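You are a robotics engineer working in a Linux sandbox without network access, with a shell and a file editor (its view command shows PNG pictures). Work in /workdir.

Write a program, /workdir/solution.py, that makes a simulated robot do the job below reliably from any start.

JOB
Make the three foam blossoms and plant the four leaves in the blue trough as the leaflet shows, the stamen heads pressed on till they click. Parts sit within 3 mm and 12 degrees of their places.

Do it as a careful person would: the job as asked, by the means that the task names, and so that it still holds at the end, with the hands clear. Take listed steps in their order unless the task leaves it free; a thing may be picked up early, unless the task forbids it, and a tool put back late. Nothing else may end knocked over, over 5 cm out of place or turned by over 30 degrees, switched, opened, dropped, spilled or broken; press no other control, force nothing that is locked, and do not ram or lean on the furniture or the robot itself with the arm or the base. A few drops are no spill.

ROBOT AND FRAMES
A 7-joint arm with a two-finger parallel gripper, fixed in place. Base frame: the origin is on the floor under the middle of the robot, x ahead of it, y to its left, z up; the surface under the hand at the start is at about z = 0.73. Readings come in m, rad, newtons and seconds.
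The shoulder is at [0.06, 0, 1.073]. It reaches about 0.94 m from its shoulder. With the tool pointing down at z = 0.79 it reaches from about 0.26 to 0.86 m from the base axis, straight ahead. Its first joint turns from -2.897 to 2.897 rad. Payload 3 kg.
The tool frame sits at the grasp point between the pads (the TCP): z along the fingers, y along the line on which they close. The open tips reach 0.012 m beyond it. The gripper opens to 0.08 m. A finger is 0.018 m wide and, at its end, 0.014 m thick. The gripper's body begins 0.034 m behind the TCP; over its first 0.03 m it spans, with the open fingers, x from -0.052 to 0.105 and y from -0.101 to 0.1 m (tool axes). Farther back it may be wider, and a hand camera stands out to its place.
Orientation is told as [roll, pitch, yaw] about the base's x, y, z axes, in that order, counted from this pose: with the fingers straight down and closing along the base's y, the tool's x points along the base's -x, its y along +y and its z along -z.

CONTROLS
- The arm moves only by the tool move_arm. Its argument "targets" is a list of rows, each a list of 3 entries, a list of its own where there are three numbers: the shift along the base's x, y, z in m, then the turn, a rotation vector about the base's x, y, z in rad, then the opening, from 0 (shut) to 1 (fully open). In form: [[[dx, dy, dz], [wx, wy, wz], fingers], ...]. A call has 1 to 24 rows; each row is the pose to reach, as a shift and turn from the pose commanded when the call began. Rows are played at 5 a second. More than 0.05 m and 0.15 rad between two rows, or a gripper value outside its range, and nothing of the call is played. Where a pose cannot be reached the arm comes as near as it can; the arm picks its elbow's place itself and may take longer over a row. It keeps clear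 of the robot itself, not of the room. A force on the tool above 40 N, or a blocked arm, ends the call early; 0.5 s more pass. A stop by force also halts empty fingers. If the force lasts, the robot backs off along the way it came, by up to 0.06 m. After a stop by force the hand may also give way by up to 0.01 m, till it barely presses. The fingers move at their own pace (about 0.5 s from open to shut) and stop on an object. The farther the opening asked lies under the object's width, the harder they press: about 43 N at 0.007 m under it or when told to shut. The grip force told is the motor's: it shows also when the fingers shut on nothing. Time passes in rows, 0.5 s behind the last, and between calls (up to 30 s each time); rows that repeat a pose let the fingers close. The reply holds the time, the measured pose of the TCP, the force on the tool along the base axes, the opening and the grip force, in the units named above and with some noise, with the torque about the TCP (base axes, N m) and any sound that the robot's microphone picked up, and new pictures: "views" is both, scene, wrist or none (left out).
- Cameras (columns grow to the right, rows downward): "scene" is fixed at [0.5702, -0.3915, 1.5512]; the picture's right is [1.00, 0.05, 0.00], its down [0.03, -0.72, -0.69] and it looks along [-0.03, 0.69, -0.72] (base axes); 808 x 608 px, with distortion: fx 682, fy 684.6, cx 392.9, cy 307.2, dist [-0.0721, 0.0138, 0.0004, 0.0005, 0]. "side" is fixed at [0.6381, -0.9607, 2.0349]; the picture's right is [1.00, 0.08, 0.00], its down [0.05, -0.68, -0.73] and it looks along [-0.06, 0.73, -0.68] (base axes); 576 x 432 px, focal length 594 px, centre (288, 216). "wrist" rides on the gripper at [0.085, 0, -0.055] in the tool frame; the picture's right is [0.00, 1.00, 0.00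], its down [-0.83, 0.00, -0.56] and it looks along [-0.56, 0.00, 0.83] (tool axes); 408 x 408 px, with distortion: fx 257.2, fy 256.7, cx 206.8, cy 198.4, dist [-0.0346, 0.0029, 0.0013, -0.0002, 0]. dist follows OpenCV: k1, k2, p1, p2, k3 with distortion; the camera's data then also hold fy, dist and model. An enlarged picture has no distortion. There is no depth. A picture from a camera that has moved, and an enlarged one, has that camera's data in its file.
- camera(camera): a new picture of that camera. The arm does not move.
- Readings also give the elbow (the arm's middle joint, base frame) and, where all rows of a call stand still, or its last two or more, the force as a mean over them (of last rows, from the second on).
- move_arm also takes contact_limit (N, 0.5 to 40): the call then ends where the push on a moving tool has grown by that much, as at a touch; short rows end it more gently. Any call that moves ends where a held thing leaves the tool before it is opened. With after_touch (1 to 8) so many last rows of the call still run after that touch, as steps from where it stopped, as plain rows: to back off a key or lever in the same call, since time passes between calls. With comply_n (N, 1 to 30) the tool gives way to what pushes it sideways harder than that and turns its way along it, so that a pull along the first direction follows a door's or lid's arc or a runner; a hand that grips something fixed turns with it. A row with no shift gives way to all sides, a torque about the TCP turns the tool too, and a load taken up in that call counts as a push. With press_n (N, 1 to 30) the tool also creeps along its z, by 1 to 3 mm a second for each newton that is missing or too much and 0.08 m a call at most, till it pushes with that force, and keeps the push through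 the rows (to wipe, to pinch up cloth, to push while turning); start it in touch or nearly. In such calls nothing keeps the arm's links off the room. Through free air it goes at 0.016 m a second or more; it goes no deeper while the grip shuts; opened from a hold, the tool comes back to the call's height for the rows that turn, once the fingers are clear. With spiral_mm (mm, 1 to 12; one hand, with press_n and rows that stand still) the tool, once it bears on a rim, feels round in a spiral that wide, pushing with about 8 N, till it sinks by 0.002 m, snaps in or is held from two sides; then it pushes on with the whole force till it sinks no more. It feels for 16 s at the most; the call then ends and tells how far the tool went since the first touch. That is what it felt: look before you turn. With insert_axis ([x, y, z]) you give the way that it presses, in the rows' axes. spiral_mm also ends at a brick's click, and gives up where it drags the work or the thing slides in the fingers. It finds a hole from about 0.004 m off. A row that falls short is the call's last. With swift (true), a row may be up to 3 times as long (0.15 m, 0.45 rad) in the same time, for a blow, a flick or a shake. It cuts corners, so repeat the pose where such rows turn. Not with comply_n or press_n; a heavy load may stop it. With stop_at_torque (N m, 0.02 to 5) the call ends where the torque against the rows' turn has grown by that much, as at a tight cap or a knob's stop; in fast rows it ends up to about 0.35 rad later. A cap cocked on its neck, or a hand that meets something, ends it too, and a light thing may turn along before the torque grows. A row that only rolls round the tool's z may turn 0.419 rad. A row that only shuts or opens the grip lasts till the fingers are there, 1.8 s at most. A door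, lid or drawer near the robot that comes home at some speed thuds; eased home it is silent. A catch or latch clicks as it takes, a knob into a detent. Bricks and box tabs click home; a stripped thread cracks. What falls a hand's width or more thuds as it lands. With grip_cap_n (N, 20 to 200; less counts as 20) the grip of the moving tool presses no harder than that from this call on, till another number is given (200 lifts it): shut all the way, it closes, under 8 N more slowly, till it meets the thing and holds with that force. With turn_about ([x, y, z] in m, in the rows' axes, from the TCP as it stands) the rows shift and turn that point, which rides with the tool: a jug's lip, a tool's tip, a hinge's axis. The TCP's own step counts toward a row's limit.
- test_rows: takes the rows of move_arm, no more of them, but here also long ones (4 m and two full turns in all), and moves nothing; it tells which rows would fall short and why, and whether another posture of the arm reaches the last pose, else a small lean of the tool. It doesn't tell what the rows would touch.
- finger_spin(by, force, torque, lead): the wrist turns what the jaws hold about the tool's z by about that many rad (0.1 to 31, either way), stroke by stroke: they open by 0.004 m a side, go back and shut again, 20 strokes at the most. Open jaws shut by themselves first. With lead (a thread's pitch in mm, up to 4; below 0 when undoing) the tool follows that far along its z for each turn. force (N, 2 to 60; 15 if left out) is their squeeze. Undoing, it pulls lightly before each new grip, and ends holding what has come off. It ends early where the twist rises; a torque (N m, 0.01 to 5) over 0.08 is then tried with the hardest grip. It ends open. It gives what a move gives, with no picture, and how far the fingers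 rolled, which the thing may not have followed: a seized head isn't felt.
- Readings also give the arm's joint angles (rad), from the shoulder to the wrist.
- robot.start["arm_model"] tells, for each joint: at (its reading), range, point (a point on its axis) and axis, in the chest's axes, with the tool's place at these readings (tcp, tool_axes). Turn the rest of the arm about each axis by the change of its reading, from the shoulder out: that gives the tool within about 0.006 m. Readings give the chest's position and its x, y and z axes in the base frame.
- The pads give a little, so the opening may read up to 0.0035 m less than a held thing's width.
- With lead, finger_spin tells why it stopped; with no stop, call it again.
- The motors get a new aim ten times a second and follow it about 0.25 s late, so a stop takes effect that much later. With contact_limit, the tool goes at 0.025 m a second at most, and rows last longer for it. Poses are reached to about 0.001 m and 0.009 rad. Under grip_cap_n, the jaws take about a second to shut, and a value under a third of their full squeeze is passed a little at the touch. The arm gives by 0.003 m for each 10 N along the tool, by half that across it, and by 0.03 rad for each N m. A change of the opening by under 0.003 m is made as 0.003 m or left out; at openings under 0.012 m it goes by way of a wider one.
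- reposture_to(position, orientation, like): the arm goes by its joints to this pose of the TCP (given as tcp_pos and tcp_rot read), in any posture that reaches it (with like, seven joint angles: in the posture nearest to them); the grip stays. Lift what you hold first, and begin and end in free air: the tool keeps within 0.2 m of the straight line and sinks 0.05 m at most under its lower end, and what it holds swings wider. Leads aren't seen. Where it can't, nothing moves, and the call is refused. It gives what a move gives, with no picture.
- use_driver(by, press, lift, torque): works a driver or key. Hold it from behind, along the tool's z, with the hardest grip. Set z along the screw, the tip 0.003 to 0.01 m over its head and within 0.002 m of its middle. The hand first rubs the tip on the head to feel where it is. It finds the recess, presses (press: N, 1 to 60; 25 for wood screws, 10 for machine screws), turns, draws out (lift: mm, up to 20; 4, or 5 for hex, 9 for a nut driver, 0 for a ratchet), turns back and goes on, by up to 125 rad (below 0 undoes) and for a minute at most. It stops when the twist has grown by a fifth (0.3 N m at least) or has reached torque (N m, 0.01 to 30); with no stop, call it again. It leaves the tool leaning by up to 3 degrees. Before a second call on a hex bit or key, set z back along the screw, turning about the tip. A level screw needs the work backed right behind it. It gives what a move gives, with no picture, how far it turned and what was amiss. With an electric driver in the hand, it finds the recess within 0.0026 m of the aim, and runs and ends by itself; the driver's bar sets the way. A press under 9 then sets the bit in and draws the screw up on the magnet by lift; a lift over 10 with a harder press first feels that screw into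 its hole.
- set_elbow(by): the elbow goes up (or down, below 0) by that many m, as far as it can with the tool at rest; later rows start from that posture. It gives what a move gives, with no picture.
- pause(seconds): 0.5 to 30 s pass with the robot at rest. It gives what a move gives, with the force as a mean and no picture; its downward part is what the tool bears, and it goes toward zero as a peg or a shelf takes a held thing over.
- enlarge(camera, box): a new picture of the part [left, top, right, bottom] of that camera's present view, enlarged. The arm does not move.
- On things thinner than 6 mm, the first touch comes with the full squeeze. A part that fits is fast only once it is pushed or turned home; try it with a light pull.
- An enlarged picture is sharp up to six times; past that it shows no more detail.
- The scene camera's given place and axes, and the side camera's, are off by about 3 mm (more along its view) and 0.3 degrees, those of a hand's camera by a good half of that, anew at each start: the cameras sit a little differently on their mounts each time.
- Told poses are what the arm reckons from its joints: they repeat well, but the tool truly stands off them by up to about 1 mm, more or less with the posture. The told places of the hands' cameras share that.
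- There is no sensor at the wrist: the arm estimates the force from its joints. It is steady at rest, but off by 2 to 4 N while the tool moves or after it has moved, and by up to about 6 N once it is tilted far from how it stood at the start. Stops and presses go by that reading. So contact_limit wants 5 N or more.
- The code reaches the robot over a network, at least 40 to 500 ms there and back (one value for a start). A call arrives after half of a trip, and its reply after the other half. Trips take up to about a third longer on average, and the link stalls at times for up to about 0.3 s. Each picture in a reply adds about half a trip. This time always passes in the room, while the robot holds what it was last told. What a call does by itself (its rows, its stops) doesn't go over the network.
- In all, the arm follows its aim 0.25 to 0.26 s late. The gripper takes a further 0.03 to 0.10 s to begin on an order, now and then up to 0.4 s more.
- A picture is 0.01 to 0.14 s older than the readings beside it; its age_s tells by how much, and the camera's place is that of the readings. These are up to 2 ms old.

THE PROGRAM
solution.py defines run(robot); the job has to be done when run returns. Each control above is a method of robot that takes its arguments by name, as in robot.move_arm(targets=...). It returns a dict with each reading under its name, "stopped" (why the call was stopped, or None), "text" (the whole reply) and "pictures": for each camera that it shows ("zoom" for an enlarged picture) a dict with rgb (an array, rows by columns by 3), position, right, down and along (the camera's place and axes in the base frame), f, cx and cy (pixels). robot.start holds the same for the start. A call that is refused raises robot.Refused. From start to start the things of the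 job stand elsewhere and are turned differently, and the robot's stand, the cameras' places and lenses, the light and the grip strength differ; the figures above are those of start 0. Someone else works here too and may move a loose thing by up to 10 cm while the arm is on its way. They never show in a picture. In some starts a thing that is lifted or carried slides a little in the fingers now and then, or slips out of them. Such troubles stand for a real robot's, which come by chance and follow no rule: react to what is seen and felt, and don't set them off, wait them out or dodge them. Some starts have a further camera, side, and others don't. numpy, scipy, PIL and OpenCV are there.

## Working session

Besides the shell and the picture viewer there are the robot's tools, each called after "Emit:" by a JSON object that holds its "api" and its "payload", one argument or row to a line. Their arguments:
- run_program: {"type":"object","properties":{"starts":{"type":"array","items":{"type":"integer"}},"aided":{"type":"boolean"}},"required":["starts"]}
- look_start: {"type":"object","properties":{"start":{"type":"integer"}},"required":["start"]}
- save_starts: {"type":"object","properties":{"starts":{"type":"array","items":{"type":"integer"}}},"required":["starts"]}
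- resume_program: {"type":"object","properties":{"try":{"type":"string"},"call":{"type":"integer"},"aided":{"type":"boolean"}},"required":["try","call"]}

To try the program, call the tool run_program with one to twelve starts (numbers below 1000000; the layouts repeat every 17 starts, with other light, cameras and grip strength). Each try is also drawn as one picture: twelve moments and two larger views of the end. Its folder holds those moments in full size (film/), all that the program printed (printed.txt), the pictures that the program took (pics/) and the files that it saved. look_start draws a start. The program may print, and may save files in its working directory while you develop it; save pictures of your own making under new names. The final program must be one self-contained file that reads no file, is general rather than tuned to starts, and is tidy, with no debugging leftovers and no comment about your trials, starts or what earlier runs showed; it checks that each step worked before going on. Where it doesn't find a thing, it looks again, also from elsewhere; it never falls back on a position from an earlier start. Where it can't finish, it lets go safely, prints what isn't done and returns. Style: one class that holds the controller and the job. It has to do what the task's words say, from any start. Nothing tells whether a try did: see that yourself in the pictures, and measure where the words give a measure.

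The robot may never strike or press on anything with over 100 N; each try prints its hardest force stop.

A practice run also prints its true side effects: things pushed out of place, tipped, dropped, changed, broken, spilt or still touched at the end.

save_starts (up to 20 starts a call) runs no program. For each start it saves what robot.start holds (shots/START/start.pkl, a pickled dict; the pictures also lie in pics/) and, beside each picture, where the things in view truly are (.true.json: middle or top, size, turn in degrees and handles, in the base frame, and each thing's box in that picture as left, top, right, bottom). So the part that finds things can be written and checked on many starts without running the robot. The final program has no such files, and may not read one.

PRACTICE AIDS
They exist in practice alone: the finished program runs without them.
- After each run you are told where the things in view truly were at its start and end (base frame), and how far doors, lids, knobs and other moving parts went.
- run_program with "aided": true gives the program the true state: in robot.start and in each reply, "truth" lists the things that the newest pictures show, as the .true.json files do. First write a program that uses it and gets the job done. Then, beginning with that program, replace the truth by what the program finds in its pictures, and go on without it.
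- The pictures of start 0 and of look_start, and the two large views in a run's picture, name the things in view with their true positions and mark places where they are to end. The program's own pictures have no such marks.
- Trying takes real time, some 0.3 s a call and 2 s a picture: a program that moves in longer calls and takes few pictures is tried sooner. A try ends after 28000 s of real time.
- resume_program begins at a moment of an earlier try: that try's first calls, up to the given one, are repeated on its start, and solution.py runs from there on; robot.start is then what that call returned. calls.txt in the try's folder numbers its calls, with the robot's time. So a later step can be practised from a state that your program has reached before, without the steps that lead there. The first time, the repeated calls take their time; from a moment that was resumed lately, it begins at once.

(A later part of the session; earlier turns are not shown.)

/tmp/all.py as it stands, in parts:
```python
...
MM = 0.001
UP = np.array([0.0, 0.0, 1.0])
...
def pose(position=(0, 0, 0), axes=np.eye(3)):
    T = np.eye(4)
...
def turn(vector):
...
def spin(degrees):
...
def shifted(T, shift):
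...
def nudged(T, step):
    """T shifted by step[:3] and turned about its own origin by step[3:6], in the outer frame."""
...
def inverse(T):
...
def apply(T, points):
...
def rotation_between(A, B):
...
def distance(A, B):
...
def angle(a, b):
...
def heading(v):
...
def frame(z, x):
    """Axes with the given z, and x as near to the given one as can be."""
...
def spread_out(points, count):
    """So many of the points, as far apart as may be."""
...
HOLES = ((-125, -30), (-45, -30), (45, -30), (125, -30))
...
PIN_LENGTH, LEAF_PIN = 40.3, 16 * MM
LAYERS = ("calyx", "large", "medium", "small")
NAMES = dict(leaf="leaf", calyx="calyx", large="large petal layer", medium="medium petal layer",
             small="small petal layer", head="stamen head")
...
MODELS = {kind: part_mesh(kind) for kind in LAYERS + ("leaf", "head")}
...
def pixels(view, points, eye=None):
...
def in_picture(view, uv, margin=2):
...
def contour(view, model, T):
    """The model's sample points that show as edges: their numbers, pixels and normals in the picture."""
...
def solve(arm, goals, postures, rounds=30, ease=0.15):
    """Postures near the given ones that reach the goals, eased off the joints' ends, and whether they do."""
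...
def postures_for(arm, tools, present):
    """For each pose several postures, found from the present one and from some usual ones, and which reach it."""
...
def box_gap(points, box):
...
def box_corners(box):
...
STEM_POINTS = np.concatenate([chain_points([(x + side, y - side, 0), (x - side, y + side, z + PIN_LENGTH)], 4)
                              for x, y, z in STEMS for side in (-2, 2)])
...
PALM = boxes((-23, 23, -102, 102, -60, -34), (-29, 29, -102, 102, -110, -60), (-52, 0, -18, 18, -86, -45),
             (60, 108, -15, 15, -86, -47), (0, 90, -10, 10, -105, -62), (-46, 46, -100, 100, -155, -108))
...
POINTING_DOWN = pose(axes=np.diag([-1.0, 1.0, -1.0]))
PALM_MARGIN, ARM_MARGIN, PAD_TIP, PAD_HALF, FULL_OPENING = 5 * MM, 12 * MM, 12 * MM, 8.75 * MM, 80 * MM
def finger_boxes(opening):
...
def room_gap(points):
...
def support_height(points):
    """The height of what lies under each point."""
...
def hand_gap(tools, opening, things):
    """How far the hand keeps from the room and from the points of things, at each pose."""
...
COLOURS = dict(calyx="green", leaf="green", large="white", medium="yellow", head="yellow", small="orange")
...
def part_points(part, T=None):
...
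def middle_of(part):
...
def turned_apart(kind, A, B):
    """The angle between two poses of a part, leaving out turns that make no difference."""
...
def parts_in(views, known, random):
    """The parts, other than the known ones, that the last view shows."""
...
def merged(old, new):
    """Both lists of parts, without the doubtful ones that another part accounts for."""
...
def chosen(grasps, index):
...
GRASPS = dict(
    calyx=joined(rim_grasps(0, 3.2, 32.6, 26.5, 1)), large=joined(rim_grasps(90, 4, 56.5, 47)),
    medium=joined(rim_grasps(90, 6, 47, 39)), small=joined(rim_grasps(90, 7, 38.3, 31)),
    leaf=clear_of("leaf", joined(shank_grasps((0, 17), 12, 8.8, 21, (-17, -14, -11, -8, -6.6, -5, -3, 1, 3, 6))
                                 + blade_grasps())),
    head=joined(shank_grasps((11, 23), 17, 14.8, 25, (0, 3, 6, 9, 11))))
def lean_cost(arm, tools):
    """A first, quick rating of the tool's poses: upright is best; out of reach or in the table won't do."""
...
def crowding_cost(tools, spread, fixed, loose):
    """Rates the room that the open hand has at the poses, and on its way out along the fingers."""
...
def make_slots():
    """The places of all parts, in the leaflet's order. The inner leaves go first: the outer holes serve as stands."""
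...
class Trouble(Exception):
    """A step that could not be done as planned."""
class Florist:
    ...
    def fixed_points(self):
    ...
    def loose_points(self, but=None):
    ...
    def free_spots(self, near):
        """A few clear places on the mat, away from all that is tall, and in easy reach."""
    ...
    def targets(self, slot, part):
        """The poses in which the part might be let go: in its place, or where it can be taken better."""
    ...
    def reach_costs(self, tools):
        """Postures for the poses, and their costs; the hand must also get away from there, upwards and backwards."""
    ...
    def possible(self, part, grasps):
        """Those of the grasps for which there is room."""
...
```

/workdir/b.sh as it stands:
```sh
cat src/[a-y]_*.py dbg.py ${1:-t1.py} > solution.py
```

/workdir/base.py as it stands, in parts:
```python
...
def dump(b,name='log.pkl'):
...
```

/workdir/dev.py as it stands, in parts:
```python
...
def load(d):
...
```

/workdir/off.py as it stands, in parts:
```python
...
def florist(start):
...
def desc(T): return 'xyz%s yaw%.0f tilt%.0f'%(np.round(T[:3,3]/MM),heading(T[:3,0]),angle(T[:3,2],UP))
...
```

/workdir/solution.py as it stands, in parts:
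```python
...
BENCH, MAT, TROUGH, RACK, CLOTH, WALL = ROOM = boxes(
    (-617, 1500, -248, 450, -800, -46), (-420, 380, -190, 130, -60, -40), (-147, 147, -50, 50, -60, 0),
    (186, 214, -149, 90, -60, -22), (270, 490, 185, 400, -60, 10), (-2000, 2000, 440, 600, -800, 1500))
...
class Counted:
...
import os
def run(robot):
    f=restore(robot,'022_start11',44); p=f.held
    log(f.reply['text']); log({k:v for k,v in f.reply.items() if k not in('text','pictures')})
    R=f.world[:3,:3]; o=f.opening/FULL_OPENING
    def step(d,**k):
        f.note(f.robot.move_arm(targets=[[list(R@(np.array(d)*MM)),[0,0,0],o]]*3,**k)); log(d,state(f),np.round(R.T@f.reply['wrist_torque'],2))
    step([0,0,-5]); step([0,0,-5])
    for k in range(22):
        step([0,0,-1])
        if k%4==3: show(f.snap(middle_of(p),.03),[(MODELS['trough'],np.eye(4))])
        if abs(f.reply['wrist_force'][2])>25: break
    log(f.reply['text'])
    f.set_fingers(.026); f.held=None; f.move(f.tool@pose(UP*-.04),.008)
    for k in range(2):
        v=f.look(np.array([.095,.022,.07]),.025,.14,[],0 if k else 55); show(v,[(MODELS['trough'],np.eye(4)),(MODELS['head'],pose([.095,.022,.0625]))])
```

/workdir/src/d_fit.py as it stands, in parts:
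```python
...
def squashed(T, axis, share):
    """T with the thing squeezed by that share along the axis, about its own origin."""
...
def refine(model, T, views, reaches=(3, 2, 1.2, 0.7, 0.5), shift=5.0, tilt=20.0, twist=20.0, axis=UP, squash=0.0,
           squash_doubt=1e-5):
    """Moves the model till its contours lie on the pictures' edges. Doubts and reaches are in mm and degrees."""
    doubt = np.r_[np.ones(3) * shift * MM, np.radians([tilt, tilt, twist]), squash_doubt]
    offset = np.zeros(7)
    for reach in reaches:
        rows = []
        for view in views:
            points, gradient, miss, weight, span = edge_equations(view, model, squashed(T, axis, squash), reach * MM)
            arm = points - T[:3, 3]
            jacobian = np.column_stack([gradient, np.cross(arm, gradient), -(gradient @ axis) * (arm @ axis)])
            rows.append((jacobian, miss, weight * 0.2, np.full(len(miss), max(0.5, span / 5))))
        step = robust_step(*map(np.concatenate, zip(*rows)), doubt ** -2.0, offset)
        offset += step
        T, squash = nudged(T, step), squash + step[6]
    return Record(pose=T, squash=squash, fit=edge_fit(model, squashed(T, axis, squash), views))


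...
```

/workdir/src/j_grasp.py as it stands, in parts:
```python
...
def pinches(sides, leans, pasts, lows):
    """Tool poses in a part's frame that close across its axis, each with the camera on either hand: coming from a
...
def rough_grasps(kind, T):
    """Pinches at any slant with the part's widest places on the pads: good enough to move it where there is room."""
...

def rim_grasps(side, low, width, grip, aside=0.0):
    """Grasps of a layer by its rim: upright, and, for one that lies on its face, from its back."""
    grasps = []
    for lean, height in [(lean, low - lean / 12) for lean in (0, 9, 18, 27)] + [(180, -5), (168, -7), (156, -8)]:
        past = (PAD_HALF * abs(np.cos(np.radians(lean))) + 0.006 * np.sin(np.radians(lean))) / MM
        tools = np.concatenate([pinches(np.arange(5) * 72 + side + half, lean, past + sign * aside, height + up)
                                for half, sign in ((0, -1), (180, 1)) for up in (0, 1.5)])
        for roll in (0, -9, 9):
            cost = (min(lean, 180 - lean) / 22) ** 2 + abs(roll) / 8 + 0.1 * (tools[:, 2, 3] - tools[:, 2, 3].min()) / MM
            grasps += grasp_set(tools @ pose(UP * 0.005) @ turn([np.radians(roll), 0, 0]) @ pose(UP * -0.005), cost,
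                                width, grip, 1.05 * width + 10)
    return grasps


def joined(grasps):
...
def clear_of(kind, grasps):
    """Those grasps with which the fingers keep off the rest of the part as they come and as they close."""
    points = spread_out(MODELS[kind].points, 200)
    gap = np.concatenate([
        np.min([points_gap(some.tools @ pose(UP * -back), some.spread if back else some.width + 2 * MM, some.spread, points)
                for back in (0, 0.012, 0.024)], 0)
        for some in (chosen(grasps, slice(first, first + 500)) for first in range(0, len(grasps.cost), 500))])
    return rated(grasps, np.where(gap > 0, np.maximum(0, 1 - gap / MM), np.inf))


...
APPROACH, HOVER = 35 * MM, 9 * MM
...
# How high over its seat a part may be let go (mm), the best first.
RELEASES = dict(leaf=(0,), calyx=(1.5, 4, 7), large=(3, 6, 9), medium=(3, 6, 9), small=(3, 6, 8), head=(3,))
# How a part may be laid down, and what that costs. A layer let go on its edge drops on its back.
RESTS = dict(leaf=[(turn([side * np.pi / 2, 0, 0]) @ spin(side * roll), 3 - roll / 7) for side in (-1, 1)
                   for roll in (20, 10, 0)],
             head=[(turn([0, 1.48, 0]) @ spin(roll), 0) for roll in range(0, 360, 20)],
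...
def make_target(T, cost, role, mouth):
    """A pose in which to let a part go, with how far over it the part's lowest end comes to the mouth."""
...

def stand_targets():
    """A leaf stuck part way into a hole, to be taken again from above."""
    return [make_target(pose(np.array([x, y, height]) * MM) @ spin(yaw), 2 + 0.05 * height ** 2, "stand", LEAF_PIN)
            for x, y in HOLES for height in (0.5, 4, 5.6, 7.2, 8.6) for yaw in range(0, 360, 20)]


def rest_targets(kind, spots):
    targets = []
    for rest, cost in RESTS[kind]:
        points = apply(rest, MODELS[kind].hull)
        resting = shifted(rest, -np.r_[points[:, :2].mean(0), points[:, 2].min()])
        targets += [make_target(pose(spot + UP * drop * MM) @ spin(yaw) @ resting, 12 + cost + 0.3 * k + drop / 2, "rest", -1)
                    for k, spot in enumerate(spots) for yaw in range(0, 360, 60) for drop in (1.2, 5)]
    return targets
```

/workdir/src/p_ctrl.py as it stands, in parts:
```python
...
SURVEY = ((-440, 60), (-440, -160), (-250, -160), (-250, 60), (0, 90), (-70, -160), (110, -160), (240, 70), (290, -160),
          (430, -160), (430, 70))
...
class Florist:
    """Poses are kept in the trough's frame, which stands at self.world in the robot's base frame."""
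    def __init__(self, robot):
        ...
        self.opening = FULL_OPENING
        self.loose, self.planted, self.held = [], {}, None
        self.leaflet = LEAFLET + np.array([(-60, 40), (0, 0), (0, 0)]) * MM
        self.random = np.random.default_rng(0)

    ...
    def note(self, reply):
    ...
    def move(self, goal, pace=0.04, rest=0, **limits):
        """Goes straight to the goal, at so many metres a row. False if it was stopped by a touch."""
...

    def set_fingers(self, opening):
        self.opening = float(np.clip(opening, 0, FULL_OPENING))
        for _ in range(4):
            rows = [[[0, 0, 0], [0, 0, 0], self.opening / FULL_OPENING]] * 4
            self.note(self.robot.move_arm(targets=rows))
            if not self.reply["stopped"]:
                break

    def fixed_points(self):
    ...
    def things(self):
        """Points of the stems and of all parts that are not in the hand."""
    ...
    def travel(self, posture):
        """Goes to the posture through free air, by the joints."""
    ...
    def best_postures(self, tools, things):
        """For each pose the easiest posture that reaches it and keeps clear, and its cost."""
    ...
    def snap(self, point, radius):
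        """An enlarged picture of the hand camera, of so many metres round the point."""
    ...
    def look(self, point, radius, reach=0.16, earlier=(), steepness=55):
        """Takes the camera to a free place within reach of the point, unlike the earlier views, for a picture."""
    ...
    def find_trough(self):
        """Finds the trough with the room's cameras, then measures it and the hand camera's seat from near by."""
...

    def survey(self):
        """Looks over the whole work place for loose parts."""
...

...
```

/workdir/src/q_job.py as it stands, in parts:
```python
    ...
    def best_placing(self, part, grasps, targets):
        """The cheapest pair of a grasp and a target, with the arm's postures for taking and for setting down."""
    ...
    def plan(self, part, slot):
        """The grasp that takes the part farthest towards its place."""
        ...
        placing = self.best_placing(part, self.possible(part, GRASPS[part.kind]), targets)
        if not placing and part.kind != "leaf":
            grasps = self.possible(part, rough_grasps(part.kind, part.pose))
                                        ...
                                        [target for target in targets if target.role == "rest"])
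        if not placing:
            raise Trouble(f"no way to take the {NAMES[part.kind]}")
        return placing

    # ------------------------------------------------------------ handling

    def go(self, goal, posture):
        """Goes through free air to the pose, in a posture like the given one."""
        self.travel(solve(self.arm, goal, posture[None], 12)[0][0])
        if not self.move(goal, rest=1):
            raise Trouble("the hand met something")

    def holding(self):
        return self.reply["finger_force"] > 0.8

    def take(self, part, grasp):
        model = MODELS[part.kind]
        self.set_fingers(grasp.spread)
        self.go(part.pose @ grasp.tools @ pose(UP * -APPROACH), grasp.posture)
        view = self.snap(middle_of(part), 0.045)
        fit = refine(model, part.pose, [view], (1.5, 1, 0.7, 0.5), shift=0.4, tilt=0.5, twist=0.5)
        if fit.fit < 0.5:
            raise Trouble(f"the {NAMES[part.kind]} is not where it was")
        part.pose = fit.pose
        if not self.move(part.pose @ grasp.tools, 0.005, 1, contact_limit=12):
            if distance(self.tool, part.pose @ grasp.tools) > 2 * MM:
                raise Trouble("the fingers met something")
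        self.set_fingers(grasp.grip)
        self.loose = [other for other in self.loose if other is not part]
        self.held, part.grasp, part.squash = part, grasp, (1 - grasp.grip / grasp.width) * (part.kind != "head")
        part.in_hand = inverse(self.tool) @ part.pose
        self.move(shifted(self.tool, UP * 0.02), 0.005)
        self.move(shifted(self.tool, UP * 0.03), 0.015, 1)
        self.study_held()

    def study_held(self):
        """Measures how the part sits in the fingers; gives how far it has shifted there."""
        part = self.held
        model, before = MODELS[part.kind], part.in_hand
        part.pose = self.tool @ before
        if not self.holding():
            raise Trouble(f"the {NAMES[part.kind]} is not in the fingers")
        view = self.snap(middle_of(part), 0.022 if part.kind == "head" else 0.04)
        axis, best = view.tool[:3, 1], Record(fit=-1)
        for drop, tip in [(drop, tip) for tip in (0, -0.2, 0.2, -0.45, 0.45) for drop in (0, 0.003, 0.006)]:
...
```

```bash
cd /workdir && cat > off4.py <<'E'
from off import *
for s,pt in ((9,(393,78)),(11,(367,148))):
    f=florist(s); p=min(f.loose,key=lambda p:np.linalg.norm(p.pose[:2,3]/MM-pt)); g=f.possible(p,GRASPS['leaf'])
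    th=np.round(np.degrees(np.arccos(-g.tools[:,2,2]))); side=np.round(np.degrees(np.arccos(np.abs(g.tools[:,0,1]))))
    print({t:(int((th==t).sum()),side[th==t].min()) for t in np.unique(th)})
    T=[t for t in f.targets(make_slots()[0],p) if t.role=='rest']; print(len(T),f.free_spots(middle_of(p)))
    g=chosen(g,(side<25)&(th<160))
    if not len(g.cost): continue
    tools=(np.array([t.pose for t in T])[:,None]@g.tools).reshape(-1,4,4); c=lean_cost(f.arm,tools); k=np.flatnonzero(np.isfinite(c)); print(len(k))
    gap=hand_gap(tools[k],.021,f.fixed_points()); print(np.sort(gap)[-5:]/MM)
    k=k[np.isfinite(crowding_cost(tools[k],np.full(len(k),.021),f.fixed_points(),f.loose_points(p)))]; print(len(k))
    if len(k): print(np.isfinite(f.reach_costs(tools[k[:300]])[1]).sum(), postures_for(f.arm,tools[k[:300]],f.posture)[1].any(1).sum())
E
python off4.py
```

```text
{np.float64(132.0): (11, np.float64(0.0)), np.float64(143.0): (57, np.float64(0.0)), np.float64(154.0): (223, np.float64(0.0)), np.float64(165.0): (703, np.float64(0.0)), np.float64(176.0): (984, np.float64(0.0))}
216 [array([ 0.29, -0.02, -0.04]), array([-0.25, -0.1 , -0.04]), array([-0.37, -0.04, -0.04])]
3252
[-2.3542 -1.6643 -1.3079 -0.9792 -0.2186]
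0
{np.float64(154.0): (26, np.float64(10.0)), np.float64(165.0): (43, np.float64(10.0))}
210 [array([ 0.27, -0.04, -0.04]), array([-0.33, -0.1 , -0.04]), array([ 0.27, -0.12, -0.04])]
0
[]
0
```

```bash
cd /workdir && cat > off4.py <<'E'
from off import *
for s,pt in ((9,(393,78)),):
    f=florist(s); p=min(f.loose,key=lambda p:np.linalg.norm(p.pose[:2,3]/MM-pt)); g=f.possible(p,GRASPS['leaf'])
    th=np.round(np.degrees(np.arccos(-g.tools[:,2,2]))); side=np.round(np.degrees(np.arccos(np.abs(g.tools[:,0,1]))))
    T=[t for t in f.targets(make_slots()[0],p) if t.role=='rest']
    g=chosen(g,(side<25)&(th<150))
    tools=(np.array([t.pose for t in T])[:,None]@g.tools).reshape(-1,4,4); c=lean_cost(f.arm,tools); k=np.flatnonzero(np.isfinite(c)); print(len(k))
    gap=hand_gap(tools[k],.021,f.fixed_points())
    for i in k[np.argsort(-gap)[:3]]:
        t=tools[i]; print(desc(t),desc(g.tools[i%len(g.cost)]),np.round(t[:3,:3],2).tolist(),[round(room_gap(apply(t,box_corners(b))).min()/MM,1) for b in (*finger_boxes(.021),*PALM)])
E
python off4.py
```

```text
81
xyz[294.  -1. -11.] yaw21 tilt137 xyz[-2. 11. -1.] yaw-80 tilt48 [[0.7, 0.49, -0.51], [0.27, -0.85, -0.45], [-0.66, 0.17, -0.73]] [np.float64(16.7), np.float64(29.2), np.float64(36.0), np.float64(10.7), np.float64(21.2), np.float64(26.1), np.float64(21.5), np.float64(36.6), np.float64(59.3), np.float64(-3.9), np.float64(13.8), np.float64(47.3)]
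xyz[-236. -113.  -11.] yaw-99 tilt137 xyz[-2. 11. -1.] yaw-80 tilt48 [[-0.12, -0.98, -0.13], [-0.74, 0.0, 0.67], [-0.66, 0.17, -0.73]] [np.float64(16.7), np.float64(29.2), np.float64(36.0), np.float64(10.7), np.float64(21.2), np.float64(26.1), np.float64(21.5), np.float64(36.6), np.float64(59.3), np.float64(-3.9), np.float64(19.8), np.float64(60.8)]
xyz[308. -14. -11.] yaw-39 tilt137 xyz[-2. 11. -1.] yaw-80 tilt48 [[0.59, -0.49, -0.64], [-0.47, -0.85, 0.22], [-0.66, 0.17, -0.73]] [np.float64(16.7), np.float64(29.2), np.float64(36.0), np.float64(10.7), np.float64(21.2), np.float64(26.1), np.float64(21.5), np.float64(36.6), np.float64(59.3), np.float64(-3.9), np.float64(17.3), np.float64(66.8)]
```

```bash
cd /workdir && python - <<'E'
s=open('src/j_grasp.py').read()
s=s.replace('''def rim_grasps(''','''def slanted(grasps):
    """The grasps with the pads set askew and the fingers less open: the part comes into line as they close."""
    pivot = pose(UP * 0.008)
    return joined([Record(tools=grasps.tools @ pivot @ turn([roll, 0, yaw]) @ inverse(pivot), grip=grasps.grip,
                          cost=grasps.cost + 1 + 3 * np.hypot(roll, yaw), width=grasps.width + 0.012 * np.hypot(roll, yaw),
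                          spread=grasps.width + 0.016 * np.hypot(roll, yaw) + 5 * MM)
                   for roll in (-0.4, 0, 0.4) for yaw in (-0.4, 0, 0.4)])


def rim_grasps(''')
s=s.replace('''RESTS = dict(leaf=[(turn([side * np.pi / 2, 0, 0]) @ spin(side * roll), 3 - roll / 7) for side in (-1, 1)
                   for roll in (20, 10, 0)],''','''RESTS = dict(leaf=[(turn([side * np.radians(tilt), 0, 0]) @ spin(side * roll), cost) for side in (-1, 1)
                   for tilt, roll, cost in ((90, 20, 0), (90, 5, 2), (110, 10, 3), (130, 10, 4), (65, 15, 3))],''')
s=s.replace('''    points = spread_out(MODELS[kind].points, 200)
    gap = np.concatenate([''','''    points = spread_out(MODELS[kind].points, 200)
    gap = np.concatenate([[]] + [''')
open('src/j_grasp.py','w').write(s)
s=open('src/q_job.py').read()
old=s[s.index('        if not placing and part.kind != "leaf":'):s.index('''        if not placing:
            raise Trouble(f"no way to take''')]
new='''        if not placing:
            if part.kind == "leaf":
                grasps = clear_of("leaf", self.possible(part, slanted(GRASPS["leaf"])))
            else:
                grasps = self.possible(part, rough_grasps(part.kind, part.pose))
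            placing = self.best_placing(part, chosen(grasps, np.argsort(grasps.cost)[:600]),
                                        [target for target in targets if target.role == "rest"])
'''
s=s.replace(old,new)
open('src/q_job.py','w').write(s)
E
export OMP_NUM_THREADS=1 OPENBLAS_NUM_THREADS=1; time python off.py leaf 15 3 6 7 8 9 11 14
```

```text
{'calyx': 840, 'large': 840, 'medium': 840, 'small': 840, 'leaf': 11798, 'head': 19512}
3 leaf xyz[284. 160. -40.] yaw-157 tilt90 -> rest [-294  -76  -32] c19.1 th110 ln22 w17 -> stand [125 -30   7] c8.9 th66 ln24 w12 -> stand [125 -30   0] c4.1 th22 ln22 w12 -> stand [125 -30   0] c4.1 th22 ln22 w12 3s
6 leaf xyz[204. 121. -33.] yaw-82 tilt92 -> rest [ 265 -124  -32] c19.6 th85 ln20 w4 -> stand [-125  -30    9] c8.3 th66 ln24 w12 -> home [-125  -30    0] c1.1 th0 ln0 w12 2s
6 leaf xyz[248. 144. -39.] yaw-59 tilt73 -> rest [ 281 -152  -32] c24.7 th83 ln41 w4 -> stand [125 -30   9] c9.9 th66 ln24 w12 -> stand [125 -30   0] c4.1 th22 ln22 w12 -> home [125 -30   0] c2.0 th11 ln11 w12 3s
7 leaf xyz[205.  99. -27.] yaw19 tilt44 !! no way to take the leaf 1s
8 leaf xyz[253. 130. -35.] yaw-73 tilt53 -> rest [ 265 -116  -32] c17.3 th67 ln25 w10 -> stand [125 -30   7] c8.4 th66 ln24 w12 -> home [125 -30   0] c1.2 th0 ln0 w12 2s
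9 leaf xyz[393.  78. -28.] yaw84 tilt172 -> rest [306 -16 -23] c17.8 th154 ln26 w12 -> rest [-245  -84  -32] c13.4 th99 ln11 w12 -> stand [-125  -30    6] c7.3 th77 ln13 w12 -> home [-45 -30   0] c1.3 th0 ln0 w12 9s
11 leaf xyz[367. 148. -26.] yaw137 tilt160 -> rest [-342 -111  -18] c19.5 th165 ln34 w12 -> rest [-261 -112  -32] c13.7 th99 ln31 w12 -> stand [-125  -30    7] c7.7 th77 ln13 w12 -> home [-45 -30   0] c0.9 th0 ln0 w12 4s
11 leaf xyz[262. 178. -39.] yaw-135 tilt90 !! no way to take the leaf 0s
14 leaf xyz[275. 117. -35.] yaw165 tilt84 -> rest [-214 -157  -27] c20.9 th110 ln27 w12 -> stand [-125  -30    6] c8.1 th77 ln16 w12 -> home [ 45 -30   0] c1.2 th0 ln0 w12 3s
real	0m38.327s
user	1m1.346s
sys	0m3.301s
```

```bash
cd /workdir && python - <<'E'
s=open('src/d_fit.py').read()
s=s.replace('''squash_doubt=1e-5):
    """Moves the model till its contours lie on the pictures' edges. Doubts and reaches are in mm and degrees."""
    doubt = np.r_[np.ones(3) * shift * MM, np.radians([tilt, tilt, twist]), squash_doubt]
    offset = np.zeros(7)
''','''squash_doubt=1e-5):
    """Moves the model till its contours lie on the pictures' edges. Doubts and reaches are in mm and degrees;
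    the shift's doubt may differ across and along the first view's line of sight."""
    doubt = np.r_[np.ones(3) * shift * MM, np.radians([tilt, tilt, twist]), squash_doubt]
    offset, sight = np.zeros(7), frame(apply(T, model.middle) - views[0].eye[:3, 3], views[0].eye[:3, 0])
''')
s=s.replace("np.column_stack([gradient, np.cross(arm, gradient), -(gradient","np.column_stack([gradient @ sight, np.cross(arm, gradient), -(gradient")
s=s.replace("nudged(T, step), squash + step[6]","nudged(T, np.r_[sight @ step[:3], step[3:6]]), squash + step[6]")
open('src/d_fit.py','w').write(s)

s=open('src/j_grasp.py').read()
s=s.replace("head=(3,))","head=(1.6,))")
old=s[s.index('def stand_targets'):s.index('def rest_targets')]
new='''def stand_targets():
    """A leaf stuck part way into a hole, best turned so that the hand has room to take it again from above."""
    targets, above = [], pinches(180, 0, 3.6, 6)
    for place in (pose(np.r_[hole, 0] * MM) @ spin(yaw) for hole in HOLES for yaw in range(0, 360, 20)):
        cramped = hand_gap(place @ above, 0.021, STEM_POINTS).max() < 3 * MM
        targets += [make_target(shifted(place, UP * height * MM), 2 + 3 * cramped + 0.05 * height ** 2, "stand", LEAF_PIN)
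                    for height in (0.5, 4, 5.6, 7.2, 8.6)]
    return targets


'''
s=s.replace(old,new)
open('src/j_grasp.py','w').write(s)

s=open('src/p_ctrl.py').read()
s=s.replace('''        self.loose, self.planted, self.held = [], {}, None
''','''        self.loose, self.planted, self.held, self.awkward = [], {}, None, []
''')
s=s.replace('''    def set_fingers(self, opening):
        self.opening = float(np.clip(opening, 0, FULL_OPENING))
        for _ in range(4):
            rows = [[[0, 0, 0], [0, 0, 0], self.opening / FULL_OPENING]] * 4
            self.note(self.robot.move_arm(targets=rows))
            if not self.reply["stopped"]:
                break
''','''    def step(self, rise, rows=3):
        """Shifts the arm's aim up or down, wherever the tool itself has got to."""
        self.note(self.robot.move_arm(targets=[[[0, 0, rise], [0, 0, 0], self.opening / FULL_OPENING]] * rows))

    def set_fingers(self, opening):
        self.opening = float(np.clip(opening, 0, FULL_OPENING))
        for _ in range(4):
            self.step(0, 4)
            if not self.reply["stopped"]:
                break
''')
old=s[s.index('    def survey(self):'):]
new='''    def sort_out(self, views, point, radius):
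        """Replaces what was known of the loose parts about the point by what the views show."""
        self.loose = [part for part in self.loose if np.linalg.norm((middle_of(part) - point)[:2]) > radius]
        known = [part for part in self.loose if part.sure] + list(self.planted.values())
        self.loose = merged(self.loose, parts_in(views, known, self.random))

    def scan(self, point, radius=0.11):
        self.sort_out([self.look(point, 0.15, 0.27, steepness=80)], point, radius)

    def survey(self):
        """Looks over the whole work place for loose parts."""
        self.loose = []
        for x, y in SURVEY:
            self.scan(np.array([x, y, -35]) * MM, 0)

    def inspect(self, point):
        """Finds anew, from two sides, what lies about the point."""
        views = []
        for _ in range(2):
            views.append(self.look(point, 0.06, 0.16, views))
        self.sort_out(views, point, 0.042)
'''
s=s.replace(old,new)
open('src/p_ctrl.py','w').write(s)

s=open('src/q_job.py').read()
s=s[:s.index('    # ------------------------------------------------------------ handling')]
open('src/q_job.py','w').write(s.rstrip()+'\n')
open('src/r_hand.py','w').write('''
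    # ------------------------------------------------------------ handling

    def go(self, goal, posture):
        """Goes through free air to the pose, in a posture like the given one."""
        self.travel(solve(self.arm, goal, posture[None], 12)[0][0])
        if not self.move(goal, rest=1):
            raise Trouble("the hand met something")

    def rise(self, height):
        self.move(shifted(self.tool, UP * height), 0.008)

    def take(self, part, placing):
        """Has a last look at the part from just over it, grips it and lifts it."""
        grasp, name = placing.grasp, NAMES[part.kind]
        self.set_fingers(grasp.spread)
        self.go(part.pose @ grasp.tools @ pose(UP * -APPROACH), placing.first)
        fit = refine(MODELS[part.kind], part.pose, [self.snap(middle_of(part), 0.045)], (2.5, 1.5, 1, 0.7, 0.5),
                     shift=(0.6, 0.6, 0.15), tilt=0.4, twist=1)
        if fit.fit < 0.55:
            raise Trouble(f"the {name} is not where it was")
        part.pose, goal = fit.pose, fit.pose @ grasp.tools
        self.move(goal @ pose(UP * -0.02), 0.008)
        if not self.move(goal, 0.005, 1, contact_limit=10) and distance(self.tool, goal) > 2 * MM:
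            self.move(goal @ pose(UP * -APPROACH), 0.008)
            raise Trouble(f"the fingers met something beside the {name}")
        self.set_fingers(grasp.grip)
        self.loose = [other for other in self.loose if other is not part]
        self.held, part.grasp = part, grasp
        part.in_hand = part.seat = inverse(self.tool) @ part.pose
        self.move(shifted(self.tool, UP * 0.02), 0.005)
        self.move(shifted(self.tool, UP * 0.025), 0.012, 1)
        self.study_held()

    def study_held(self):
        """Measures how the part sits in the fingers; gives how far it has shifted there."""
        part = self.held
        model, before = MODELS[part.kind], part.in_hand
        part.pose = self.tool @ before
        if self.reply["finger_force"] < 0.8:
            raise Trouble(f"the {NAMES[part.kind]} is not in the fingers")
        view = self.snap(middle_of(part), 0.022 if part.kind == "head" else 0.04)
        squash = (1 - part.grasp.grip / part.grasp.width) * (part.kind != "head") * (part.grasp.grip > 0)
        axis, best = view.tool[:3, 1], Record(fit=-1)
        for drop, tip in [(drop, tip) for tip in (0, -0.2, 0.2, -0.45, 0.45) for drop in (0, 0.003, 0.006)]:
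            guess = nudged(view.tool @ part.seat, np.r_[-UP * drop, axis * tip])
            fit = refine(model, guess, [view], shift=(1.2, 1.2, 0.15 if part.kind == "head" else 0.8), tilt=6, twist=6,
                         axis=axis, squash=squash, squash_doubt=0.15 * squash + 1e-5)
            if fit.fit > best.fit + 0.05:
                best, seat = fit, inverse(view.tool) @ guess
            if best.fit > 0.78:
                break
        if best.fit < 0.5:
            raise Trouble(f"the {NAMES[part.kind]} can't be made out in the fingers")
        part.pose, part.in_hand, part.seat = best.pose, inverse(view.tool) @ best.pose, seat
        return distance(before, part.in_hand) + 0.012 * np.linalg.norm(rotation_between(before, part.in_hand))

    def hover(self, targets):
        """Brings the held part over the best target that its seat in the fingers allows."""
        part = self.held
        for _ in range(4):
            grasp = Record(tools=inverse(part.in_hand)[None], cost=np.zeros(1), spread=part.grasp.spread[None])
            placing = self.best_placing(part, grasp, targets)
            if not placing:
                raise Trouble(f"no way to set the {NAMES[part.kind]} down")
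            over = shifted(placing.target.pose, UP * (placing.target.rise + HOVER))
            self.go(over @ inverse(part.in_hand), placing.last)
            if self.study_held() < 2 * MM:
                break
        self.move(over @ inverse(part.in_hand), 0.005, 1)
        return placing.target

    def lower(self, target):
        """Lowers the held part to the target. False, and back up, if it missed the pin or the hole."""
        part, start = self.held, self.tool
        goal = target.pose @ inverse(part.in_hand)
        if target.rise > 0:
            entered = shifted(goal, UP * max(0.0, target.rise - 4.5 * MM))
            self.move(entered, 0.004, 1, contact_limit=7)
            if distance(self.tool, entered) > 2.5 * MM or self.study_held() > 3 * MM:
                self.move(start, 0.005, 1)
                self.study_held()
                return False
        self.move(goal, 0.005, 1, contact_limit=7)
        return True

    def press(self):
        """Presses down, step by step, till a click is heard; then takes the push back."""
        start, rest, aim, clicked = self.tool[2, 3], self.reply["wrist_force"][2], 0.0, False
        while not clicked and aim > -0.022 and self.reply["wrist_force"][2] - rest < 27 and start - self.tool[2, 3] < 0.007:
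            self.step(-1.5 * MM)
            aim = self.tool[2, 3] - start if self.reply["stopped"] else aim - 1.5 * MM
            clicked = "heard: snap" in self.reply["text"] or "heard: click" in self.reply["text"]
        self.step(self.tool[2, 3] - start - aim)
        return clicked

    def let_go(self):
        part = self.held
        self.set_fingers(part.grasp.spread)
        self.held, part.pose = None, self.tool @ part.in_hand
        self.loose.append(part)
        self.move(self.tool @ pose(UP * -APPROACH), 0.008, 1)

    def put(self, targets):
        """Sets the held part down at one of the targets, and gives that one."""
        for _ in range(4):
            target = self.hover(targets)
            if self.lower(target):
                self.held.clicked = self.held.kind == "head" and target.role == "home" and self.press()
                self.let_go()
                return target
        raise Trouble(f"the {NAMES[self.held.kind]} keeps missing its place")

    def recover(self):
        """Gets the hand free and empty after a step that failed, and finds out where the part is."""
        part = self.held
        self.rise(0.03)
        if part and self.reply["finger_force"] > 0.8:
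            spot = self.free_spots(self.tool[:3, 3])[0]
            tools = np.array([pose(spot + UP * 0.075) @ spin(yaw) @ POINTING_DOWN for yaw in range(0, 360, 30)])
            postures, cost = self.best_postures(tools, self.things())
            self.go(tools[cost.argmin()], postures[cost.argmin()])
            lowest = min(part_points(part, self.tool @ part.in_hand)[:, 2].min(), self.tool[2, 3] - PAD_TIP)
            self.move(shifted(self.tool, UP * (spot[2] + 0.004 - lowest)), 0.005, 1, contact_limit=6)
            self.let_go()
            self.scan(spot)
        elif part:
            self.held = None
            self.set_fingers(0.05)
            self.survey()

    # ------------------------------------------------------------ the job

    def lies_flat(self, part):
        point = part.pose[:3, 3]
        return (part.kind in LAYERS and part.sure and angle(part.pose[:3, 2], UP) < 6
                and abs(point[2] - support_height(point)) < 4 * MM and np.ptp(support_height(part_points(part))) == 0)

    def pick_out(self, slot):
        """A loose part for the slot, whose pose is known well enough to take it."""
        def effort(part):
            middle = middle_of(part)
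            failures = sum(np.linalg.norm(point - middle) < 0.03 for point in self.awkward)
            return (0.5 * failures + 2 * (not part.sure) + 0.2 * np.linalg.norm(middle - slot.pose[:3, 3])
                    - 1.2 * (box_gap(middle * [1, 1, 0], TROUGH) <= 0))

        for _ in range(10):
            choice = [part for part in self.loose
                      if part.kind == slot.kind or not part.sure and COLOURS[part.kind] == COLOURS[slot.kind]]
            if not choice:
                self.survey()
                continue
            part = min(choice, key=effort)
            point = middle_of(part)
            if self.lies_flat(part) and all(np.linalg.norm(each - point) > 0.03 for each in self.awkward):
                part.pose = pose(np.r_[part.pose[:2, 3], support_height(point)]) @ spin(heading(part.pose[:3, 0]))
                return part
            self.inspect(point)
            near = [part for part in self.loose if np.linalg.norm(middle_of(part) - point) < 0.042]
            found = [part for part in near if part.kind == slot.kind and part.sure]
            if found:
                return min(found, key=effort)
            self.awkward.append(point)
            if part.sure:
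                self.scan(point)
        raise Trouble(f"no {NAMES[slot.kind]} was found")

    def sits_well(self, part, slot):
        """Measures the part that was just let go; whether it is in its place."""
        view = self.snap(middle_of(part), 0.04)
        guesses = [slot.pose, part.pose] + [slot.pose @ spin(yaw) for yaw in (-14, 14, -28, 28) if part.kind != "head"]
        fit = max((refine(MODELS[part.kind], T, [view], shift=(1, 1, 0.3), tilt=3, twist=8) for T in guesses),
                  key=lambda fit: fit.fit)
        part.pose = fit.pose
        return fit.fit > 0.5 and distance(fit.pose, slot.pose) < 2.2 * MM and turned_apart(part.kind, fit.pose, slot.pose) < 8

    def fill(self, slot):
        """Brings a part to the slot, by way of other places where that takes a new grasp."""
        for _ in range(14):
            point = None
            try:
                part = self.pick_out(slot)
                point = middle_of(part)
                self.take(part, self.plan(part, slot))
                target = self.put(self.targets(slot, part))
                if target.role == "home" and self.sits_well(part, slot) and (part.kind != "head" or part.clicked):
                    self.loose.pop()
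                    self.planted[slot.name] = part
                    return
            except Trouble:
                if point is None:
                    raise
                self.awkward.append(point)
                self.recover()
        raise Trouble(f"the {slot.name} could not be put in place")

    def build(self):
        slots = make_slots()
        try:
            self.find_trough()
            self.survey()
            for slot in slots:
                self.fill(slot)
        except Trouble as trouble:
            print(f"Stopped: {trouble}.")
        self.rise(0.08)
        undone = [slot.name for slot in slots if slot.name not in self.planted]
        print("Not done: " + ", ".join(undone) if undone else "All parts are in place.")
''')
open('src/z_run.py','w').write('''

def run(robot):
    Florist(robot).build()
''')
E
cat > dbg.py <<'E'


import pickle,sys,time,traceback,os
np.set_printoptions(precision=4,suppress=True,linewidth=170)
cv2.setNumThreads(1)
_log=open('log.txt','w'); _t0=time.time(); _n=[0]; _last={}
def log(*a): print(*a,file=_log,flush=True)
def desc(T): return 'xyz%s yaw%.1f tilt%.1f'%(np.round(T[:3,3]/MM,1),heading(T[:3,0]),angle(T[:3,2],UP))
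def pack(v):
    d=dict(vars(v)); d.pop('lab'); d['rgb']=cv2.imencode('.png',v.rgb)[1]; return d
def show(view,items,text=''):
    im=view.rgb[...,::-1].copy()
    for k,(m,T) in enumerate(items):
        for u in contour(view,m,T)[1]: cv2.circle(im,tuple(np.round(u*8).astype(int).tolist()),4,[(0,0,255),(255,0,255),(255,128,0)][k%3],-1,cv2.LINE_AA,3)
    _n[0]+=1; cv2.putText(im,'%d %s'%(_n[0],text),(2,16),0,.6,(255,255,255),2); cv2.imwrite('d%03d.jpg'%_n[0],im); pickle.dump((pack(view),[T for m,T in items]),open('d%03d.pkl'%_n[0],'wb')); return 'd%03d'%_n[0]
def state(f):
    r=f.reply; return '#%d t%.0f tcp%s ln%.0f w%.1f g%.1f F%s'%(f.robot.n,r['time_s'],np.round(f.tool[:3,3]/MM,1),angle(f.tool[:3,2],-UP),r['grip_width']/MM,r['finger_force'],np.round(f.world[:3,:3].T@r['wrist_force'],1))
def wrap(name,after=None,before=None,failed=None):
    old=getattr(Florist,name)
    def new(self,*a,**k):
        t=time.process_time()
        if before: before(self,*a,**k)
        try: r=old(self,*a,**k)
        except Trouble as e:
            if not hasattr(e,'seen'): e.seen=1; log('  !!',name,e,'|',state(self),failed(self,*a) if failed else '')
            raise
        if after: after(self,r,time.process_time()-t,*a,**k)
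        return r
    setattr(Florist,name,new)
_refine=refine
def refine(*a,**k):
    r=_refine(*a,**k); _last.setdefault('fits',[]).append(r); return r
def _snap(f,r,*a,**k): _last['view']=r; _last['fits']=[]
wrap('snap',_snap)
def bestfit(): return max(_last['fits'],key=lambda f:f.fit) if _last['fits'] else Record(fit=0,pose=np.eye(4),squash=0)
def showbest(kind,text):
    b=bestfit(); v=_last['view']; return 'fit%.2f n%d sq%.2f '%(b.fit,len(_last['fits']),b.squash)+show(v,[(MODELS[kind],squashed(b.pose,v.tool[:3,1],b.squash)),(MODELS['trough'],np.eye(4))],text)
wrap('plan',lambda f,r,t,part,slot: log(' plan %.1fs'%t,desc(part.pose),'->',r.target.role,desc(r.target.pose),'c%.1f'%r.cost,'G',np.round(r.grasp.tools[:3,3]/MM,1),'th%.0f ln%.0f w%.0f'%(angle(r.grasp.tools[:3,2],-UP),angle((part.pose@r.grasp.tools)[:3,2],-UP),r.grasp.width/MM)),failed=lambda f,p,s:desc(p.pose))
def _held(f,r,t):
    p=f.held; log('  held moved%.1f'%(r/MM),np.round(p.in_hand[:3,3]/MM,1),desc(p.pose),showbest(p.kind,'held'),state(f))
wrap('study_held',_held,failed=lambda f:showbest(f.held.kind,'held?'))
wrap('take',failed=lambda f,p,pl:showbest(p.kind,'take?'))
def _sort(f,r,t,views,point,radius):
    L=[p for p in f.loose if in_picture(views[-1],pixels(views[-1],middle_of(p)))]
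    log(' look%d %.1fs'%(len(views),t),np.round(point/MM),' '.join('%s%s%s'%(p.kind,'' if p.sure else '?',np.round(middle_of(p)[:2]/MM).astype(int)) for p in L),[show(v,[(MODELS[p.kind],p.pose) for p in L if p.sure],'look') for v in views])
wrap('sort_out',_sort)
wrap('survey',lambda f,r,t: log('survey',{k:sum(p.kind==k and p.sure for p in f.loose) for k in COLOURS},'clues',sum(not p.sure for p in f.loose)))
wrap('find_leaflet',lambda f,r,t,v: log('leaflet',f.leaflet[0]/MM))
wrap('hover',lambda f,r,t,T: log('  hover',r.role,desc(r.pose)))
wrap('lower',lambda f,r,t,T: log('  lower',r,state(f)))
wrap('press',lambda f,r,t,*a: log('  press',r,state(f)))
wrap('sits_well',lambda f,r,t,p,slot: log('  SITS' if r else '  !! sits badly','d%.1f a%.1f'%(distance(p.pose,slot.pose)/MM,turned_apart(p.kind,p.pose,slot.pose)),desc(p.pose),showbest(p.kind,'sits')))
wrap('pick_out',before=lambda f,slot: (log('== %s cpu%.0f real%.0f'%(slot.name,time.process_time(),time.time()-_t0),state(f)),save(f)))
wrap('recover',lambda f,r,t: log('  recovered',state(f)))
wrap('travel')
class Counted:
    def __init__(s,robot,n=0,start=None): s.r,s.n,s.Refused=robot,n,robot.Refused; s.start=start or robot.start
    def __getattr__(s,name):
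        def call(**k):
            s.n+=1; r=getattr(s.r,name)(**k)
            if 'heard' in r['text']: log('    SOUND',s.n,[l for l in r['text'].split('\n') if 'heard' in l])
            if r.get('stopped'): log('    stop',s.n,r['stopped'][:90])
            return r
        return call
def save(f):
    d={k:v for k,v in vars(f).items() if k not in('robot','lens')}; d['reply']=None
    pickle.dump(d,open('s%04d.pkl'%f.robot.n,'wb'))
def restore(robot,run,n):
    st=pickle.load(open('/workdir/runs/%s/start.pkl'%run,'rb'))
    f=Florist(Counted(robot,n,st)); vars(f).update(pickle.load(open('/workdir/runs/%s/s%04d.pkl'%(run,n),'rb'))); f.note(f.robot.pause(seconds=.5)); pickle.dump(st,open('start.pkl','wb')); return f
def fresh(robot):
    st=dict(robot.start); st['pictures']={'wrist':st['pictures']['wrist'],'scene':None}; pickle.dump(st,open('start.pkl','wb')); return Florist(Counted(robot))
def carry_on(f,last=None):
    for slot in make_slots()[:last]:
        if slot.name not in f.planted: f.fill(slot)
E
cat > t1.py <<'E'
def run(robot):
    fresh(robot).build()
E
sh b.sh; python -c "import solution" && rm -f log.txt
```

```text
(no output)
```

Emit:
{"api": "run_program", "payload": {
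  "starts": [12,16]
}}

```text
start 12: the program ran to its end; ended at 845 s after 552 calls; force stops 0; side effects: none; picture: runs/024_start12/film.png
truly, at the start (base frame, m): calyx middle [0.135, 0.528, 0.742], turned -45.0 degrees; large petal layer middle [0.009, 0.779, 0.736], turned -48.0 degrees; medium petal layer middle [0.036, 0.566, 0.743], turned 22.0 degrees; small petal layer middle [0.181, 0.567, 0.744], turned 112.0 degrees; calyx middle [0.391, 0.613, 0.742], turned -54.0 degrees; large petal layer middle [0.081, 0.718, 0.742], turned -20.0 degrees; medium petal layer middle [0.085, 0.471, 0.739], turned 90.0 degrees; small petal layer middle [0.238, 0.451, 0.744], turned 32.0 degrees; calyx middle [0.429, 0.573, 0.742], turned -148.0 degrees; large petal layer middle [-0.016, 0.66, 0.742], turned 3.0 degrees; medium petal layer middle [0.117, 0.613, 0.743], turned -137.0 degrees; small petal layer middle [0.335, 0.34, 0.744], turned 178.0 degrees; leaf pick middle [0.655, 0.333, 0.751], turned 123.0 degrees; leaf pick middle [0.414, 0.244, 0.743], turned 159.0 degrees; leaf pick middle [0.545, 0.381, 0.746], turned -91.0 degrees; leaf pick middle [0.634, 0.155, 0.745], turned -120.0 degrees
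truly, at the end (base frame, m): calyx middle [0.135, 0.528, 0.742], turned -45.0 degrees; large petal layer middle [0.009, 0.779, 0.736], turned -48.0 degrees; medium petal layer middle [0.036, 0.566, 0.743], turned 22.0 degrees; small petal layer middle [0.177, 0.572, 0.744], turned 116.0 degrees; calyx middle [0.391, 0.613, 0.742], turned -54.0 degrees; large petal layer middle [0.081, 0.718, 0.742], turned -20.0 degrees; medium petal layer middle [0.085, 0.471, 0.739], turned 90.0 degrees; small petal layer middle [0.238, 0.451, 0.744], turned 32.0 degrees; calyx middle [0.429, 0.573, 0.742], turned -148.0 degrees; large petal layer middle [-0.016, 0.66, 0.742], turned 3.0 degrees; medium petal layer middle [0.117, 0.613, 0.743], turned -137.0 degrees; small petal layer middle [0.335, 0.34, 0.744], turned 178.0 degrees; leaf pick middle [0.188, 0.542, 0.755], turned -163.0 degrees; leaf pick middle [0.416, 0.246, 0.743], turned 154.0 degrees; leaf pick middle [0.289, 0.475, 0.779], turned -149.0 degrees; leaf pick middle [0.532, 0.244, 0.751], turned -45.0 degrees
Stopped: the leaf 3 could not be put in place.
Not done: leaf 3, leaf 1, leaf 4, calyx of blossom 1, calyx of blossom 2, calyx of blossom 3, large petal layer of blossom 1, large petal layer of blossom 2, large petal layer of blossom 3, medium petal layer of blossom 1, medium petal layer of blossom 2, medium petal layer of blossom 3, small petal layer of blossom 1, small petal layer of blossom 2, small petal layer of blossom 3, stamen head of blossom 1, stamen head of blossom 2, stamen head of blossom 3

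start 16: the program ran to its end; ended at 884 s after 594 calls; force stops 0; side effects: blossom leaf is still touched; picture: runs/024_start16/film.png
truly, at the start (base frame, m): calyx middle [0.349, 0.468, 0.742], turned 81.0 degrees; large petal layer middle [0.2, 0.485, 0.742], turned 137.0 degrees; medium petal layer middle [0.326, 0.686, 0.743], turned -30.0 degrees; small petal layer middle [0.334, 0.355, 0.744], turned -162.0 degrees; calyx middle [0.401, 0.53, 0.742], turned 1.0 degrees; large petal layer middle [0.137, 0.53, 0.742], turned 140.0 degrees; medium petal layer middle [0.138, 0.417, 0.739], turned 89.0 degrees; small petal layer middle [0.416, 0.261, 0.744], turned 88.0 degrees; calyx middle [0.636, 0.335, 0.742], turned 102.0 degrees; large petal layer middle [0.171, 0.652, 0.736], turned 23.0 degrees; medium petal layer middle [0.405, 0.644, 0.738], turned -154.0 degrees; small petal layer middle [0.482, 0.217, 0.744], turned -94.0 degrees; leaf pick middle [0.544, 0.092, 0.743], turned 152.0 degrees; leaf pick middle [0.644, -0.044, 0.745], turned 163.0 degrees; leaf pick middle [0.676, 0.224, 0.743], turned 144.0 degrees; leaf pick middle [0.789, 0.198, 0.751], turned -11.0 degrees
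truly, at the end (base frame, m): calyx middle [0.349, 0.468, 0.742], turned 81.0 degrees; large petal layer middle [0.2, 0.485, 0.742], turned 137.0 degrees; medium petal layer middle [0.326, 0.686, 0.743], turned -30.0 degrees; small petal layer middle [0.334, 0.355, 0.744], turned -162.0 degrees; calyx middle [0.4, 0.531, 0.742], turned 4.0 degrees; large petal layer middle [0.137, 0.53, 0.742], turned 140.0 degrees; medium petal layer middle [0.138, 0.417, 0.739], turned 89.0 degrees; small petal layer middle [0.416, 0.261, 0.744], turned 88.0 degrees; calyx middle [0.636, 0.335, 0.742], turned 102.0 degrees; large petal layer middle [0.171, 0.652, 0.736], turned 23.0 degrees; medium petal layer middle [0.405, 0.644, 0.738], turned -154.0 degrees; small petal layer middle [0.482, 0.217, 0.744], turned -94.0 degrees; leaf pick middle [0.544, 0.091, 0.743], turned 151.0 degrees; leaf pick middle [0.352, 0.389, 0.877], turned -129.0 degrees; leaf pick middle [0.317, 0.552, 0.746], turned 88.0 degrees; leaf pick middle [0.309, 0.612, 0.751], turned 10.0 degrees
Stopped: the leaf 2 could not be put in place.
Not done: leaf 2, leaf 3, leaf 1, leaf 4, calyx of blossom 1, calyx of blossom 2, calyx of blossom 3, large petal layer of blossom 1, large petal layer of blossom 2, large petal layer of blossom 3, medium petal layer of blossom 1, medium petal layer of blossom 2, medium petal layer of blossom 3, small petal layer of blossom 1, small petal layer of blossom 2, small petal layer of blossom 3, stamen head of blossom 1, stamen head of blossom 2, stamen head of blossom 3
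```

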